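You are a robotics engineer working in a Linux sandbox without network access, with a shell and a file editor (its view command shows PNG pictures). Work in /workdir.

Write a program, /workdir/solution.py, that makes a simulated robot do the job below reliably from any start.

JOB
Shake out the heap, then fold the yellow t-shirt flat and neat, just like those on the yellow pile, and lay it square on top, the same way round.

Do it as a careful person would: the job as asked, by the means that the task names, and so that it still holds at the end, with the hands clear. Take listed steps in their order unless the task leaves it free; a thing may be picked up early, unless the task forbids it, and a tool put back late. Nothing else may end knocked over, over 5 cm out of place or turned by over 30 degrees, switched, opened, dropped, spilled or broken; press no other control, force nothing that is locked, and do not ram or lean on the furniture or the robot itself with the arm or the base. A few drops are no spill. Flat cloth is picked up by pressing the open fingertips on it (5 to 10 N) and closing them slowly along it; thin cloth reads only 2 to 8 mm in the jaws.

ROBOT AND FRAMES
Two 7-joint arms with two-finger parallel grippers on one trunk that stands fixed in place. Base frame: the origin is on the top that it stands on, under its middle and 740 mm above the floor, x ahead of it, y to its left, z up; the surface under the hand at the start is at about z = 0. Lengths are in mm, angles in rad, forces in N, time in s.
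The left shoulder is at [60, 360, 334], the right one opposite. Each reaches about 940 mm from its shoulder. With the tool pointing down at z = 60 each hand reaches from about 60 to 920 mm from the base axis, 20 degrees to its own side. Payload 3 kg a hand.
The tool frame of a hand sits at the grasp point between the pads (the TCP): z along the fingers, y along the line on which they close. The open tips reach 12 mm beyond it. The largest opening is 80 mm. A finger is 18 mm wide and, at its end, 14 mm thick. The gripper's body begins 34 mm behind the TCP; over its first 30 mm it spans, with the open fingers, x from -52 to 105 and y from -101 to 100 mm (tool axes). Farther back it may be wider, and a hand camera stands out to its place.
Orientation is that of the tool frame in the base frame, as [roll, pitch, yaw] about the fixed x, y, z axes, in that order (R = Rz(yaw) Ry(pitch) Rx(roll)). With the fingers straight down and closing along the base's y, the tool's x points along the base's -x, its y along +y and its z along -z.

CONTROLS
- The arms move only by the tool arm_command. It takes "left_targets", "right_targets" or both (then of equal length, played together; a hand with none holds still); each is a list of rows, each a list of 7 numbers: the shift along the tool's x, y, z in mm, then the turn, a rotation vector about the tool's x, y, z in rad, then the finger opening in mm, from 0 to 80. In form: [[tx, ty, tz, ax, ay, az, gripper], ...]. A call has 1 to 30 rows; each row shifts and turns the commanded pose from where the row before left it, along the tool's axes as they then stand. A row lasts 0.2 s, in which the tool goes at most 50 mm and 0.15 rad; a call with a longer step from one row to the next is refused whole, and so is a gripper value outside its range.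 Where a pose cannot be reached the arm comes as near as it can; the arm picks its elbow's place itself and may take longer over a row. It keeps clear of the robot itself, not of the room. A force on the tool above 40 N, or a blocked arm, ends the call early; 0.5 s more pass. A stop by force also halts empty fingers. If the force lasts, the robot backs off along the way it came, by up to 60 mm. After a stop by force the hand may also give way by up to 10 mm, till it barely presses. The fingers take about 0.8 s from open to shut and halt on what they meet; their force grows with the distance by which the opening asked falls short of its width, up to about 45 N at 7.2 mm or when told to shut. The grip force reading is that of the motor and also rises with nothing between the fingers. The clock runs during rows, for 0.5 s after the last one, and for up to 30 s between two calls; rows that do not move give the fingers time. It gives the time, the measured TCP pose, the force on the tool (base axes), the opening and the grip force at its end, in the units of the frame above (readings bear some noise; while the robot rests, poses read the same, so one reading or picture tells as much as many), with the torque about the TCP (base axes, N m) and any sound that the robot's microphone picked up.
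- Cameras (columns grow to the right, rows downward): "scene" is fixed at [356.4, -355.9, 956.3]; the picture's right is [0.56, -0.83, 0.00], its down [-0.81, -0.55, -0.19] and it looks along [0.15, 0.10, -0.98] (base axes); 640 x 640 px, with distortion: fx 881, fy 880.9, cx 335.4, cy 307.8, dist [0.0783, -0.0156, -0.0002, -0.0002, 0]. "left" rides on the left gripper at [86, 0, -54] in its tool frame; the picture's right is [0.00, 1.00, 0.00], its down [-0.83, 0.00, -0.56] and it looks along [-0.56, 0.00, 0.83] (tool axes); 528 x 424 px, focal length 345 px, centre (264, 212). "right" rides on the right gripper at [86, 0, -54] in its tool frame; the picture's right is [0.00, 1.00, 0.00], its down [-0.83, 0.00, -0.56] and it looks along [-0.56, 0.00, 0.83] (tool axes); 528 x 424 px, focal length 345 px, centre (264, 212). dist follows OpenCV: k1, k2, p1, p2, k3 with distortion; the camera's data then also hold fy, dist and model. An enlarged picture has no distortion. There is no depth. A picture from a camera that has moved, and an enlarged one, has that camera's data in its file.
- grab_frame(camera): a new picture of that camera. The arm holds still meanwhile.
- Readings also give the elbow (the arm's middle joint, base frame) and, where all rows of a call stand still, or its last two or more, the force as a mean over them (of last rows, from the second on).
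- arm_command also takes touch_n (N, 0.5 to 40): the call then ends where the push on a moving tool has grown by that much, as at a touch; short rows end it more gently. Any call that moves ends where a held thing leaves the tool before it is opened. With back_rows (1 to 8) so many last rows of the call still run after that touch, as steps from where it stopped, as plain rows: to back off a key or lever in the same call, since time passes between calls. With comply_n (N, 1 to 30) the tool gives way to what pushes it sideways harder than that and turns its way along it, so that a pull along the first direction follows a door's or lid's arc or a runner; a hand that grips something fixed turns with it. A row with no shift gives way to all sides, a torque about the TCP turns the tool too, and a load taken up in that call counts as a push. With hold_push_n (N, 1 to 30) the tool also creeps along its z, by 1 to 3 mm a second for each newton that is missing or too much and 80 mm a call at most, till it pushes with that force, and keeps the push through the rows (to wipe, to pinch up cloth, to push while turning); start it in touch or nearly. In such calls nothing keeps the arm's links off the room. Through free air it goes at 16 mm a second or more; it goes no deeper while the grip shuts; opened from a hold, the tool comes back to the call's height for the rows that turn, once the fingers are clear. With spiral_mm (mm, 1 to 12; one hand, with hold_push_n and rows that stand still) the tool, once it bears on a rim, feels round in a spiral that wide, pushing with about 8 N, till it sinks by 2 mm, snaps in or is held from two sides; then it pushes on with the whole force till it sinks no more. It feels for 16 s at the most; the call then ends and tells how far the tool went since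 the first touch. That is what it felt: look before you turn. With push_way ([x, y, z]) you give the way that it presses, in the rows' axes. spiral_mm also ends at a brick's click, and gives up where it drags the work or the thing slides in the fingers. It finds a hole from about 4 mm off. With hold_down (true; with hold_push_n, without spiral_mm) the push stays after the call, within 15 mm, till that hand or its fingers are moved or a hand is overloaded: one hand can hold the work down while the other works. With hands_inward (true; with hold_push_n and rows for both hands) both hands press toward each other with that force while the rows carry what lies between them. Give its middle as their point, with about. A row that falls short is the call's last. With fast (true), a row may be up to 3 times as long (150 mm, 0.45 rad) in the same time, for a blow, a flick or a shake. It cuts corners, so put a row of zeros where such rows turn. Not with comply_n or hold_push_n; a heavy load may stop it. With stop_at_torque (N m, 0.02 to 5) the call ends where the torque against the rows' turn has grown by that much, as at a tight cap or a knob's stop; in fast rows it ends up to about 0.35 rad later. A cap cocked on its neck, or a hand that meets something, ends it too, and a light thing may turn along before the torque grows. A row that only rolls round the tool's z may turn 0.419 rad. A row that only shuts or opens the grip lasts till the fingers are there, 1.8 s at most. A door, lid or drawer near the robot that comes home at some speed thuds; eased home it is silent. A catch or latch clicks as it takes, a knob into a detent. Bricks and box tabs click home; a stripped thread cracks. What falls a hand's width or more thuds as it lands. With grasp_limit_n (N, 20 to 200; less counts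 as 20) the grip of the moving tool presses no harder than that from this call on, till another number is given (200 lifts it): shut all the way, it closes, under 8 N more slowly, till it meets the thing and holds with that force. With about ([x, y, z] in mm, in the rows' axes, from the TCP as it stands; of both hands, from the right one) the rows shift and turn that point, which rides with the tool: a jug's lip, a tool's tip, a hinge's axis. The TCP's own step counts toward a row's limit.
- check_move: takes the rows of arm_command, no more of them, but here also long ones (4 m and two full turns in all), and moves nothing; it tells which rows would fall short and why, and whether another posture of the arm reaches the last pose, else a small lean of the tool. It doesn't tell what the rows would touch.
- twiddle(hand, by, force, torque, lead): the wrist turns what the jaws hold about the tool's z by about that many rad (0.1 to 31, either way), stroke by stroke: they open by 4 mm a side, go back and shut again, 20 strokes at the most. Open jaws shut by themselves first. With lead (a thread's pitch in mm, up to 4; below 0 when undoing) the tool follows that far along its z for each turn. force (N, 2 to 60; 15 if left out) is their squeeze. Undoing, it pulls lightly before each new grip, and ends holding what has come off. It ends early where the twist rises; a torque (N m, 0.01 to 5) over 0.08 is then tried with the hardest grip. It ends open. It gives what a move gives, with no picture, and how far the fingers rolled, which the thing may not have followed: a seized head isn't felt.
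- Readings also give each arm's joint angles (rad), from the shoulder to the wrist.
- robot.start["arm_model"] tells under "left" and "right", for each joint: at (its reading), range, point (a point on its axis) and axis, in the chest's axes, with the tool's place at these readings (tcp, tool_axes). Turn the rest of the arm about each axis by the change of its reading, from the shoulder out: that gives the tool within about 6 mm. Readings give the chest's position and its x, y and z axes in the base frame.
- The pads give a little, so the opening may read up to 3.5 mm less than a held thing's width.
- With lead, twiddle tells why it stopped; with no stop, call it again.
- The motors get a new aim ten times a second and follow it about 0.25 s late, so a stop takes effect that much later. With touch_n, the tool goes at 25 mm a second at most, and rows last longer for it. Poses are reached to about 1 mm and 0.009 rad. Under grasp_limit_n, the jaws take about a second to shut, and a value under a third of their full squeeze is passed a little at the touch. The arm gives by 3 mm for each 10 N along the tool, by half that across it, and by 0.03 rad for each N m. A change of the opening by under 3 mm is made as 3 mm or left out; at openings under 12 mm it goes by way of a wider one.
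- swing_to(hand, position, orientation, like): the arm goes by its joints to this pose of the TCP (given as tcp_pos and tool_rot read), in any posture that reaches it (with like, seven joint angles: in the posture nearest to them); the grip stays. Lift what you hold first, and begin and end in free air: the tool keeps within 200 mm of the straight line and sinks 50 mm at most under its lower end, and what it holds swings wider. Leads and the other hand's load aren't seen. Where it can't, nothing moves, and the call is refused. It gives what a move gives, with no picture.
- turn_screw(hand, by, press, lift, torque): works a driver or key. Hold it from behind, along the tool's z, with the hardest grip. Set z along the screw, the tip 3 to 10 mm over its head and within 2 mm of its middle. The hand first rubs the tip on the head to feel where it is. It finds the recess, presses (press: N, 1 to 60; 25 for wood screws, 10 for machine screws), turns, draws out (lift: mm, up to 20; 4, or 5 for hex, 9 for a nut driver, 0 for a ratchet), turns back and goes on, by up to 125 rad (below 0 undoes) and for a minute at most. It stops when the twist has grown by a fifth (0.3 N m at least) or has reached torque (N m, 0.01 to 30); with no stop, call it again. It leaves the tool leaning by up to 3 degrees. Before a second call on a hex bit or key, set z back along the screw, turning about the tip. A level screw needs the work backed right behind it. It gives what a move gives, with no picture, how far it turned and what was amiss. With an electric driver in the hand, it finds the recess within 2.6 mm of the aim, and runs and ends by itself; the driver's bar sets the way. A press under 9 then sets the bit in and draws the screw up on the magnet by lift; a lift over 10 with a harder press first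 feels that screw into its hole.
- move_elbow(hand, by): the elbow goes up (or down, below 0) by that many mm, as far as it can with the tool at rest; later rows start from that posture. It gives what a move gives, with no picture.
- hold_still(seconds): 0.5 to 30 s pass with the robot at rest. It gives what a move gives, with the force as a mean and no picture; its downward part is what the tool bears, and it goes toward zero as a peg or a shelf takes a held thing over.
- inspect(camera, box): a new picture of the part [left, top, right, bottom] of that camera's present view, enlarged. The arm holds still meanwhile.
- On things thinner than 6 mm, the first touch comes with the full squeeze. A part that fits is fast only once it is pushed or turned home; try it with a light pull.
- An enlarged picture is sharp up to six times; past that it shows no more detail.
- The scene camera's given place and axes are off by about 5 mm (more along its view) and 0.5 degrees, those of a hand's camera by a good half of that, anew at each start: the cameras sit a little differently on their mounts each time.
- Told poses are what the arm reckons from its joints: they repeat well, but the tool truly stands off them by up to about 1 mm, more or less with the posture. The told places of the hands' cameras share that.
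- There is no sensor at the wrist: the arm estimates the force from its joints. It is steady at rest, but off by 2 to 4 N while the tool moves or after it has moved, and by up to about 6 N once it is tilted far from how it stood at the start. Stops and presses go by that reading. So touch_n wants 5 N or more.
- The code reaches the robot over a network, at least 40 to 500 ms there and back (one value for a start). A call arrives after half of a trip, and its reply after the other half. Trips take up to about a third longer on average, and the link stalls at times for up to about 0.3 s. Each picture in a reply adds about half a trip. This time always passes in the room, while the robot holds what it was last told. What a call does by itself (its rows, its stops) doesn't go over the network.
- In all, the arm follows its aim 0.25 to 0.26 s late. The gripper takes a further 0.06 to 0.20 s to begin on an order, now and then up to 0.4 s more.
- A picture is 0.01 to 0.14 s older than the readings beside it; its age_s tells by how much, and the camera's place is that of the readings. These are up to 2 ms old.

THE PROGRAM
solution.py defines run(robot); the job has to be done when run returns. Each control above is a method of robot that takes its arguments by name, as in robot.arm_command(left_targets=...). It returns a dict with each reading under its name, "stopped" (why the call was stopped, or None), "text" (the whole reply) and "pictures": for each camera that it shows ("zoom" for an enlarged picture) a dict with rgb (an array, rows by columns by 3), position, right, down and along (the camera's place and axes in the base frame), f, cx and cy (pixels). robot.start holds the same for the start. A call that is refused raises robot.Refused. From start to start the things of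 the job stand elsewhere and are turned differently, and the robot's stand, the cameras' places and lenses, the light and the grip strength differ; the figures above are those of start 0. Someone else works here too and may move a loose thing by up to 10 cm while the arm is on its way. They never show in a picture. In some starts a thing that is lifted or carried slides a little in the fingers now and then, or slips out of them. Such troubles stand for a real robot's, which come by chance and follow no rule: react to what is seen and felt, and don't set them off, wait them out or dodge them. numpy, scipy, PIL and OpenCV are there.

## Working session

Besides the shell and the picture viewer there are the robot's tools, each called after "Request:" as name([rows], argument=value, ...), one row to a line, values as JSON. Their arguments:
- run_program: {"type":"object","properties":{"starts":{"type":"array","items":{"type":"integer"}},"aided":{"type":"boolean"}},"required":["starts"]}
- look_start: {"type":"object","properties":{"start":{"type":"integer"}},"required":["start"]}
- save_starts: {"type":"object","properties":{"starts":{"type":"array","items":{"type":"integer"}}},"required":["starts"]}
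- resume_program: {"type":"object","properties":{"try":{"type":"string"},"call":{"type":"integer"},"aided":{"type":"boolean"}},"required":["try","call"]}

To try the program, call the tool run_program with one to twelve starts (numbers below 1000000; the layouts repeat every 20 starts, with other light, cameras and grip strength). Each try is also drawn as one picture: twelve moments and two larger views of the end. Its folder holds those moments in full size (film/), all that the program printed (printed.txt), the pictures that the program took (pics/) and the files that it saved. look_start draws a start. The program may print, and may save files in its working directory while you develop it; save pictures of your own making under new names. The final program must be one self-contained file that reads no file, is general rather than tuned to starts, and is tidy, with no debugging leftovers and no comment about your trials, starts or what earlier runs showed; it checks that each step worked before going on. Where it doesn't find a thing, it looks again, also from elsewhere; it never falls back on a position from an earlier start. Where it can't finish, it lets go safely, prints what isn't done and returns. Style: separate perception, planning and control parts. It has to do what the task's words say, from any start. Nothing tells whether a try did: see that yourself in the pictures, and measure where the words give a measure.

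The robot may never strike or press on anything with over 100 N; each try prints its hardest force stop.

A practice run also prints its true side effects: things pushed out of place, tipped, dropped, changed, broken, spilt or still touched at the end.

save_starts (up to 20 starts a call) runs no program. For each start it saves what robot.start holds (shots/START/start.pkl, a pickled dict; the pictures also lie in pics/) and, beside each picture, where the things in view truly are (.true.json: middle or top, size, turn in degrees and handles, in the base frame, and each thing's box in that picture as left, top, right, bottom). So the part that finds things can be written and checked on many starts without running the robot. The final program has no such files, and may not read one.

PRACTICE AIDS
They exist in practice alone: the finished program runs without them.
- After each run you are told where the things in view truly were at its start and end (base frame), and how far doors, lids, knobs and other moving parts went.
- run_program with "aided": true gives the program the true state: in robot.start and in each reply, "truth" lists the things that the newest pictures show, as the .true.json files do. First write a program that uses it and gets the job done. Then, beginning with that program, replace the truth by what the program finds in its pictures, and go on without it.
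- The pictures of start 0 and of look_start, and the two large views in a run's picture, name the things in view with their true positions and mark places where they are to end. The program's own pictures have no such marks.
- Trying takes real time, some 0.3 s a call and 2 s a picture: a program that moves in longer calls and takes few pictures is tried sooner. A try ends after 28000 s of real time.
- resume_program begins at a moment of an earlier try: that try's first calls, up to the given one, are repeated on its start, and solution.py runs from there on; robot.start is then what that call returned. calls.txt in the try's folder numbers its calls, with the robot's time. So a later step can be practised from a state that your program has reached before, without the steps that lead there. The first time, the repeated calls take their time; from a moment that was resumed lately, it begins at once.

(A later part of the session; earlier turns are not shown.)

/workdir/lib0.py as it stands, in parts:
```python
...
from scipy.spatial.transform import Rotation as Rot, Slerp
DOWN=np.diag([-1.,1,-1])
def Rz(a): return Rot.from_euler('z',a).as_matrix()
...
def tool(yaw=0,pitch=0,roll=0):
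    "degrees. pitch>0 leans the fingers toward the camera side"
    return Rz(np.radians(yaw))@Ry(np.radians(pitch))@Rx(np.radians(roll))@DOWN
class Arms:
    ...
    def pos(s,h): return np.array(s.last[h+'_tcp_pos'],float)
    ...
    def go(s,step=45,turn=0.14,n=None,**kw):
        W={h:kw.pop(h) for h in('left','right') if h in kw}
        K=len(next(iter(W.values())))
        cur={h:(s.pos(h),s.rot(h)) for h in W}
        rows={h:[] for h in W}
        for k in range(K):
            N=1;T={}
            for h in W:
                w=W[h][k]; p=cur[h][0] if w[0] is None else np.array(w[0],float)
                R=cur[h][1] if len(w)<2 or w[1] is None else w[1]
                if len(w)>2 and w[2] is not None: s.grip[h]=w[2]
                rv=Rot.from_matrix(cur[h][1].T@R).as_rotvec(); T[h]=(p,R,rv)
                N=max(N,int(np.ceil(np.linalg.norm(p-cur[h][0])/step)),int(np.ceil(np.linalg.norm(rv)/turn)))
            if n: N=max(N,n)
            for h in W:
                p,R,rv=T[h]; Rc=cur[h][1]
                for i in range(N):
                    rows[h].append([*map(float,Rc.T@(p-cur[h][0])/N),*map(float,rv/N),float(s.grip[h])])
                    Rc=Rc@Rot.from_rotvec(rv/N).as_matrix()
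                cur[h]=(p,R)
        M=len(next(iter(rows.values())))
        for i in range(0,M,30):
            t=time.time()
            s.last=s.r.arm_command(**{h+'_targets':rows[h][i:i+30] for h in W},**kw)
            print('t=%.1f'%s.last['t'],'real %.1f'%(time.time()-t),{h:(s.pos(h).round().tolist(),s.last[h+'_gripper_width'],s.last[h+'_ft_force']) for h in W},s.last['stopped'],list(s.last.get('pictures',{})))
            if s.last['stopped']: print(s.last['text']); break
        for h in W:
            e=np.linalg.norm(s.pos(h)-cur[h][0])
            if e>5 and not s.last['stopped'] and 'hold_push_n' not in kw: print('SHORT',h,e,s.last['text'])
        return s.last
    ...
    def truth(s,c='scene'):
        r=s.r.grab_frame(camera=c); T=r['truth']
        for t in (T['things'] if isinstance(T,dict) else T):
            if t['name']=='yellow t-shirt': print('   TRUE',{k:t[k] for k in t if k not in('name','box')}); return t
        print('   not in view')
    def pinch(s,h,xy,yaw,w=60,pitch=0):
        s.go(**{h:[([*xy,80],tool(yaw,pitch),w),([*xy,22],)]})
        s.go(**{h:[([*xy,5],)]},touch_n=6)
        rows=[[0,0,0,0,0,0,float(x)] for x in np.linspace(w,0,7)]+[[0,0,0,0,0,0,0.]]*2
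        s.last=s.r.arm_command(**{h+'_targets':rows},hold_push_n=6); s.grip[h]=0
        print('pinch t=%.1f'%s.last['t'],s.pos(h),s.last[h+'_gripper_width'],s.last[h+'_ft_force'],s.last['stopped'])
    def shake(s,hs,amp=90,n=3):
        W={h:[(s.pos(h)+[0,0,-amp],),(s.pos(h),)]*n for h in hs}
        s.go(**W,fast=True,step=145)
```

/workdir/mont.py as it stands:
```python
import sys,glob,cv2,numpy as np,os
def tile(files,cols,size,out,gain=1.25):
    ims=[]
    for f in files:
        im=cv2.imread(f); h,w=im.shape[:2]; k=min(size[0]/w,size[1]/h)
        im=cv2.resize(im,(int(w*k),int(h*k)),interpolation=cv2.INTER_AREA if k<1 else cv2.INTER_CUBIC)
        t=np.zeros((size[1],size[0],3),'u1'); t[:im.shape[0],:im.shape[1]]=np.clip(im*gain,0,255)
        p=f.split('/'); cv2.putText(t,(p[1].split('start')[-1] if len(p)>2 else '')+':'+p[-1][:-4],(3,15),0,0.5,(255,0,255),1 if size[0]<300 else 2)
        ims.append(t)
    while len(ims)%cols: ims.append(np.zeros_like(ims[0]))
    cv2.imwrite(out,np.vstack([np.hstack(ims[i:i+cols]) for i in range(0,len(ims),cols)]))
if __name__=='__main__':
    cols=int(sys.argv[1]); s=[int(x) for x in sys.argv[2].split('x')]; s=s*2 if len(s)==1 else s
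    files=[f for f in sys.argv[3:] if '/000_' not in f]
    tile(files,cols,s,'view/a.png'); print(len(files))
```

View /workdir/view/a.png

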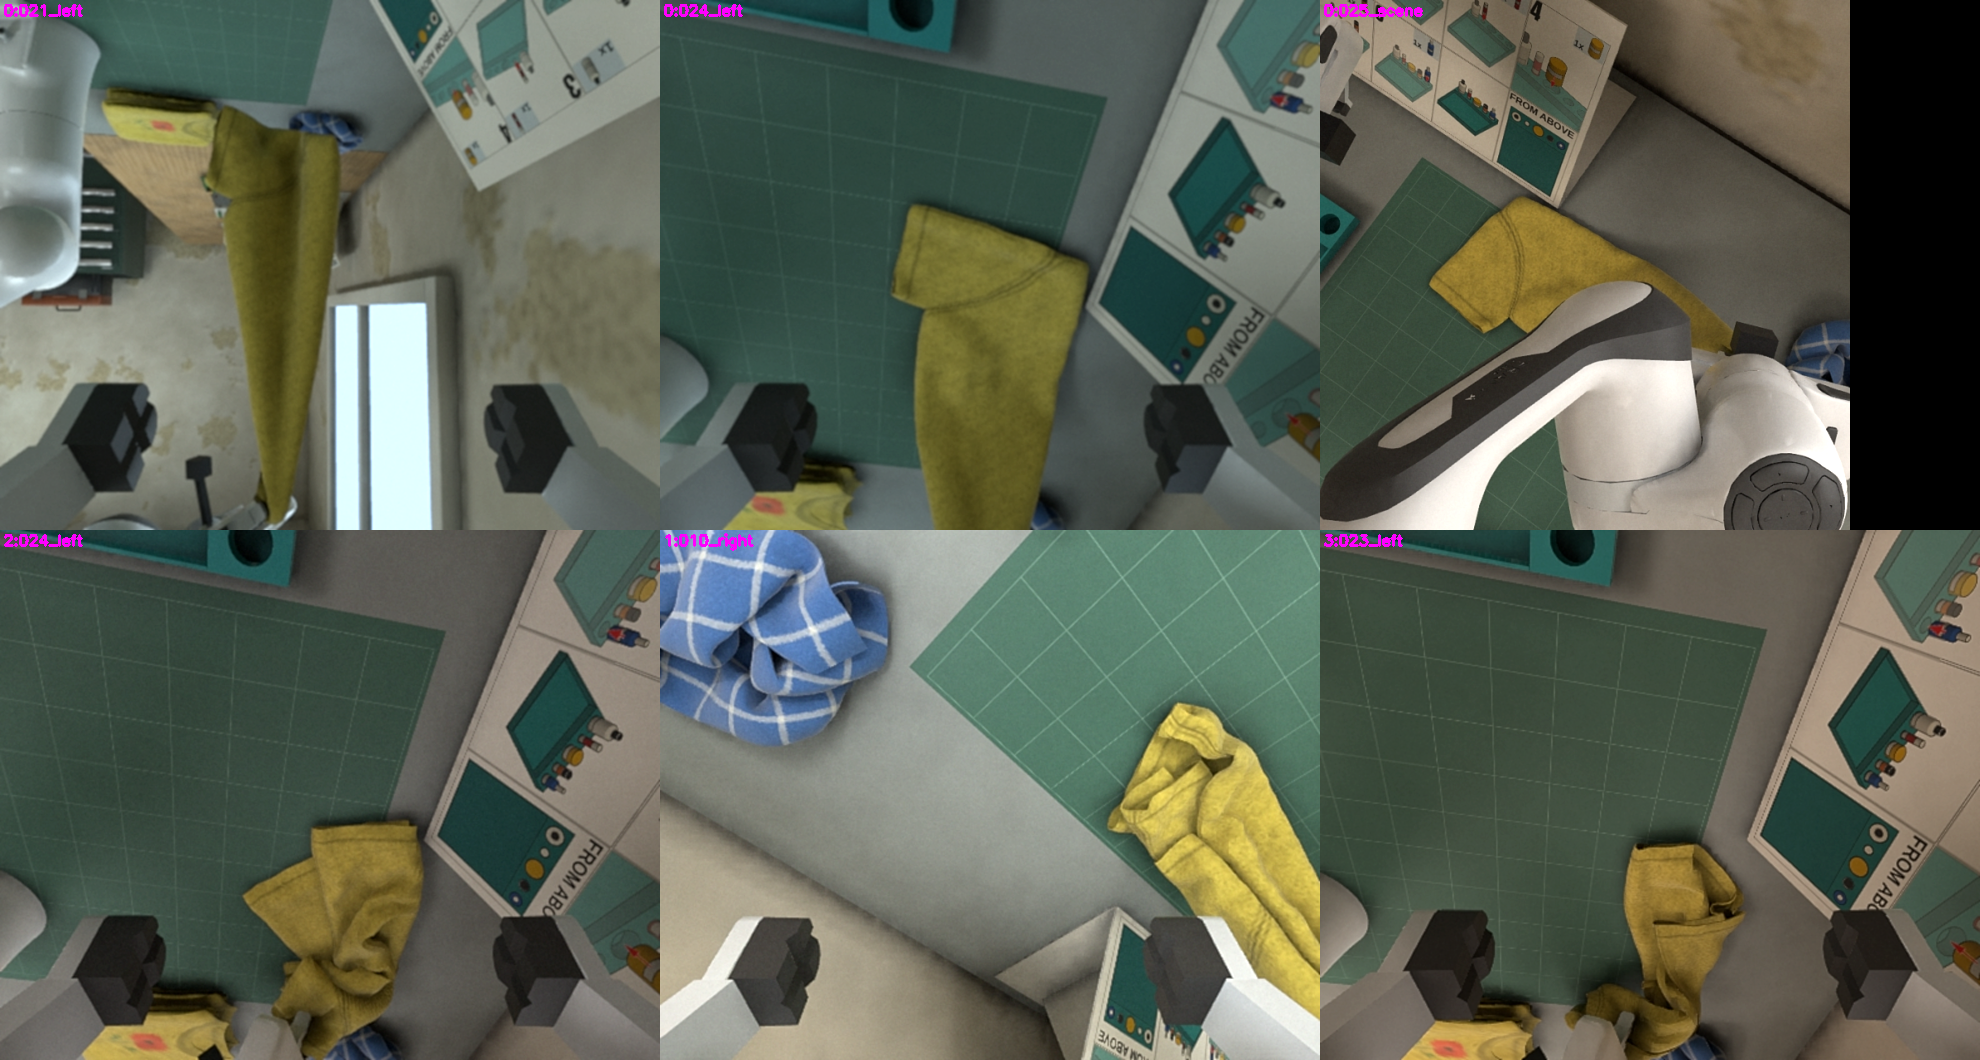

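```bash
cd /workdir; python3 - <<'EOF'
s=open('lib0.py').read()
s=s.replace("DOWN=np.diag","_f=open('log.txt','w')\ndef print(*a):\n    _f.write(' '.join(map(str,a))+'\\n'); _f.flush()\nDOWN=np.diag",1)
s=s.replace("if s.last['stopped']: print(s.last['text']); break","if s.last['stopped']: break")
s=s.replace("print('SHORT',h,e,s.last['text'])","print('SHORT',h,e,[l for l in s.last['text'].split('\\n') if 'reach' in l])")
s=s.replace("s.last['stopped'],list(s.last.get('pictures',{})))","(s.last['stopped'] or '')[:75])")
s=s.replace("{k:t[k] for k in t if k not in('name','box')}","t['own_corners'],t['neck'],t['lies_open'],t['top_z']")
open('lib0.py','w').write(s)
EOF
cat > e1.py <<'EOF'
def run(robot):
    A=Arms(robot)
    A.go(left=[([470,100,290],),([300,90,90],)],right=[([490,-435,290],),([350,-440,30],tool(10,0))])
    A.go(right=[(A.pos('right')+[0,0,1],None,60)],n=4)
    A.go(right=[([400,-440,150],),([430,-330,380],tool(0,20))])
    t=A.truth('right'); C=np.array(t['own_corners'])
    d=np.array([-1,0])
    A.pinch('right',C[3,:2]+15*d,0,40)
    A.go(left=[([300,90,200],),([300,80,500],tool(-45,-20))],right=[(A.pos('right')+[0,0,150],),([400,-330,500],tool(20,-20))])
    A.go(right=[([430,-450,500],)],touch_n=5)
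    A.truth('scene')
    A.shake(['left','right'],amp=140)
    A.truth('scene')
    pl,pr=A.pos('left'),A.pos('right'); D=np.linalg.norm(pl-pr)-10
    c=np.array([300,-150.]);u=np.array([0.94,-0.34]);v=np.array([0.34,0.94])
    def P(s,z,sg): return [*(c+u*s+v*sg*D/2),z]
    A.go(left=[(P(0,450,1),),(P(-40,330,1),),(P(170,25,1),tool(-30))],right=[(P(0,450,-1),),(P(-40,330,-1),),(P(170,25,-1),tool(20))])
    A.go(left=[(A.pos('left')+[0,0,1],None,60)],right=[(A.pos('right')+[0,0,1],None,60)],n=4)
    A.go(left=[(A.pos('left')+[0,0,150],),([350,300,450],)],right=[(A.pos('right')+[0,0,150],),([380,-200,560],tool(20,30))])
    A.truth('right'); A.truth('scene')
EOF
cat lib0.py e1.py > solution.py
```

```text
(no output)
```

Request:
resume_program(try="006_start0", call=26, aided=true)

```text
start 0: the program ran to its end; ended at 116 s after 17 calls; force stops 0; side effects: none; picture: runs/007_start0/film.png
truly, at the start (base frame, mm): yellow t-shirt middle [333.0, -354.0, 35.0], its own corners (two of the hem, then the upper outer ends) [[377.0, -362.0, 1.0], [327.0, -382.0, 2.0], [218.0, -364.0, 1.0], [373.0, -297.0, 1.0]], the middle of its top edge [304.0, -354.0, 56.0], 18% lying open; caddy leaflet middle [624.0, 35.0, 133.0], turned -90.0 degrees; checked cloth middle [545.0, -604.0, 18.0], its own corners [[558.0, -573.0, 1.0], [454.0, -569.0, 37.0], [487.0, -541.0, 25.0], [600.0, -737.0, 6.0]], 30% lying open
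truly, at the end (base frame, mm): yellow t-shirt middle [345.0, -70.0, 17.0], its own corners (two of the hem, then the upper outer ends) [[234.0, -252.0, 9.0], [344.0, -19.0, 2.0], [422.0, 162.0, 16.0], [334.0, -277.0, 5.0]], the middle of its top edge [395.0, -46.0, 2.0], 31% lying open
```

```bash
cd /workdir; cat runs/007_start0/log.txt | cut -c1-260; ls runs/007_start0/pics; python3 mont.py 3 640x530 runs/007_start0/pics/*.png
```

```text
t=78.1 real 30.4 {'left': ([300.0, 88.0, 90.0], 3.4, [1.8, -5.1, -1.9]), 'right': ([349.0, -440.0, 28.0], 3.1, [1.2, 2.7, -0.6])} 
t=80.1 real 14.2 {'right': ([350.0, -442.0, 31.0], 60.5, [0.9, -1.4, -1.3])} 
t=83.0 real 16.9 {'right': ([430.0, -330.0, 380.0], 60.5, [1.8, -0.6, -2.1])} 
   TRUE [[351.0, -405.0, 7.0], [403.0, -184.0, 2.0], [291.0, 100.0, 90.0], [513.0, -275.0, 3.0]] [430.0, -31.0, 2.0] 0.48 103.0
t=86.0 real 14.8 {'right': ([496.0, -276.0, 22.0], 40.3, [0.5, -0.9, -0.1])} 
t=87.5 real 6.9 {'right': ([498.0, -275.0, 15.0], 40.3, [0.9, -1.5, 0.9])} stopped in row 1 (right hand): the force on the tool changed by as much as 
pinch t=95.8 [ 497.9 -275.    14.8] 5.9 [0.8, 0.8, 5.7] None
t=101.0 real 22.3 {'left': ([301.0, 78.0, 500.0], 3.4, [0.8, 0.2, -1.4]), 'right': ([400.0, -329.0, 497.0], 3.1, [0.0, -2.2, -1.0])} 
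t=104.9 real 16.2 {'right': ([417.0, -397.0, 499.0], 3.1, [-0.1, 1.6, -1.6])} stopped in row 2 (right hand): the force on the tool changed by as much as 
   TRUE [[377.0, -330.0, 186.0], [329.0, -56.0, 204.0], [292.0, 87.0, 499.0], [429.0, -392.0, 498.0]] [377.0, -154.0, 423.0] 0.16 512.0
t=107.5 real 11.6 {'left': ([300.0, 78.0, 502.0], 3.4, [1.8, -3.8, -1.7]), 'right': ([417.0, -397.0, 500.0], 3.1, [0.5, 2.1, -1.4])} 
   TRUE [[384.0, -332.0, 187.0], [321.0, -37.0, 195.0], [292.0, 87.0, 501.0], [430.0, -392.0, 499.0]] [375.0, -155.0, 425.0] 0.16 512.0
t=110.1 real 11.0 {'left': ([356.0, 83.0, 369.0], 3.4, [0.3, -4.6, 0.2]), 'right': ([209.0, -370.0, 410.0], 3.1, [2.6, 2.5, -1.2])} 
SHORT left 395.9325797978505 ['right hand out of reach, approached as far as the arm can: row 7 (row 7: joint 2 at its end (1 is at the shoulder); short by 43.0 mm and 0.0 rad)']
SHORT right 425.54551186170477 ['right hand out of reach, approached as far as the arm can: row 7 (row 7: joint 2 at its end (1 is at the shoulder); short by 43.0 mm and 0.0 rad)']
t=112.3 real 17.8 {'left': ([356.0, 84.0, 368.0], 60.1, [1.7, -0.7, 0.6]), 'right': ([209.0, -371.0, 410.0], 60.5, [1.2, -0.9, -1.5])} 
t=115.2 real 5.5 {'left': ([350.0, 300.0, 450.0], 60.1, [1.8, -1.3, 0.6]), 'right': ([382.0, -201.0, 561.0], 60.5, [1.4, 0.0, -1.5])} 
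   TRUE [[234.0, -252.0, 9.0], [344.0, -19.0, 2.0], [422.0, 162.0, 16.0], [334.0, -277.0, 5.0]] [395.0, -46.0, 2.0] 0.31 55.0
   TRUE [[234.0, -252.0, 9.0], [344.0, -19.0, 2.0], [422.0, 162.0, 16.0], [334.0, -277.0, 5.0]] [395.0, -46.0, 2.0] 0.31 55.0
041_right.json
041_right.png
050_scene.json
050_scene.png
052_scene.json
052_scene.png
057_right.json
057_right.png
058_scene.json
058_scene.png
5
```

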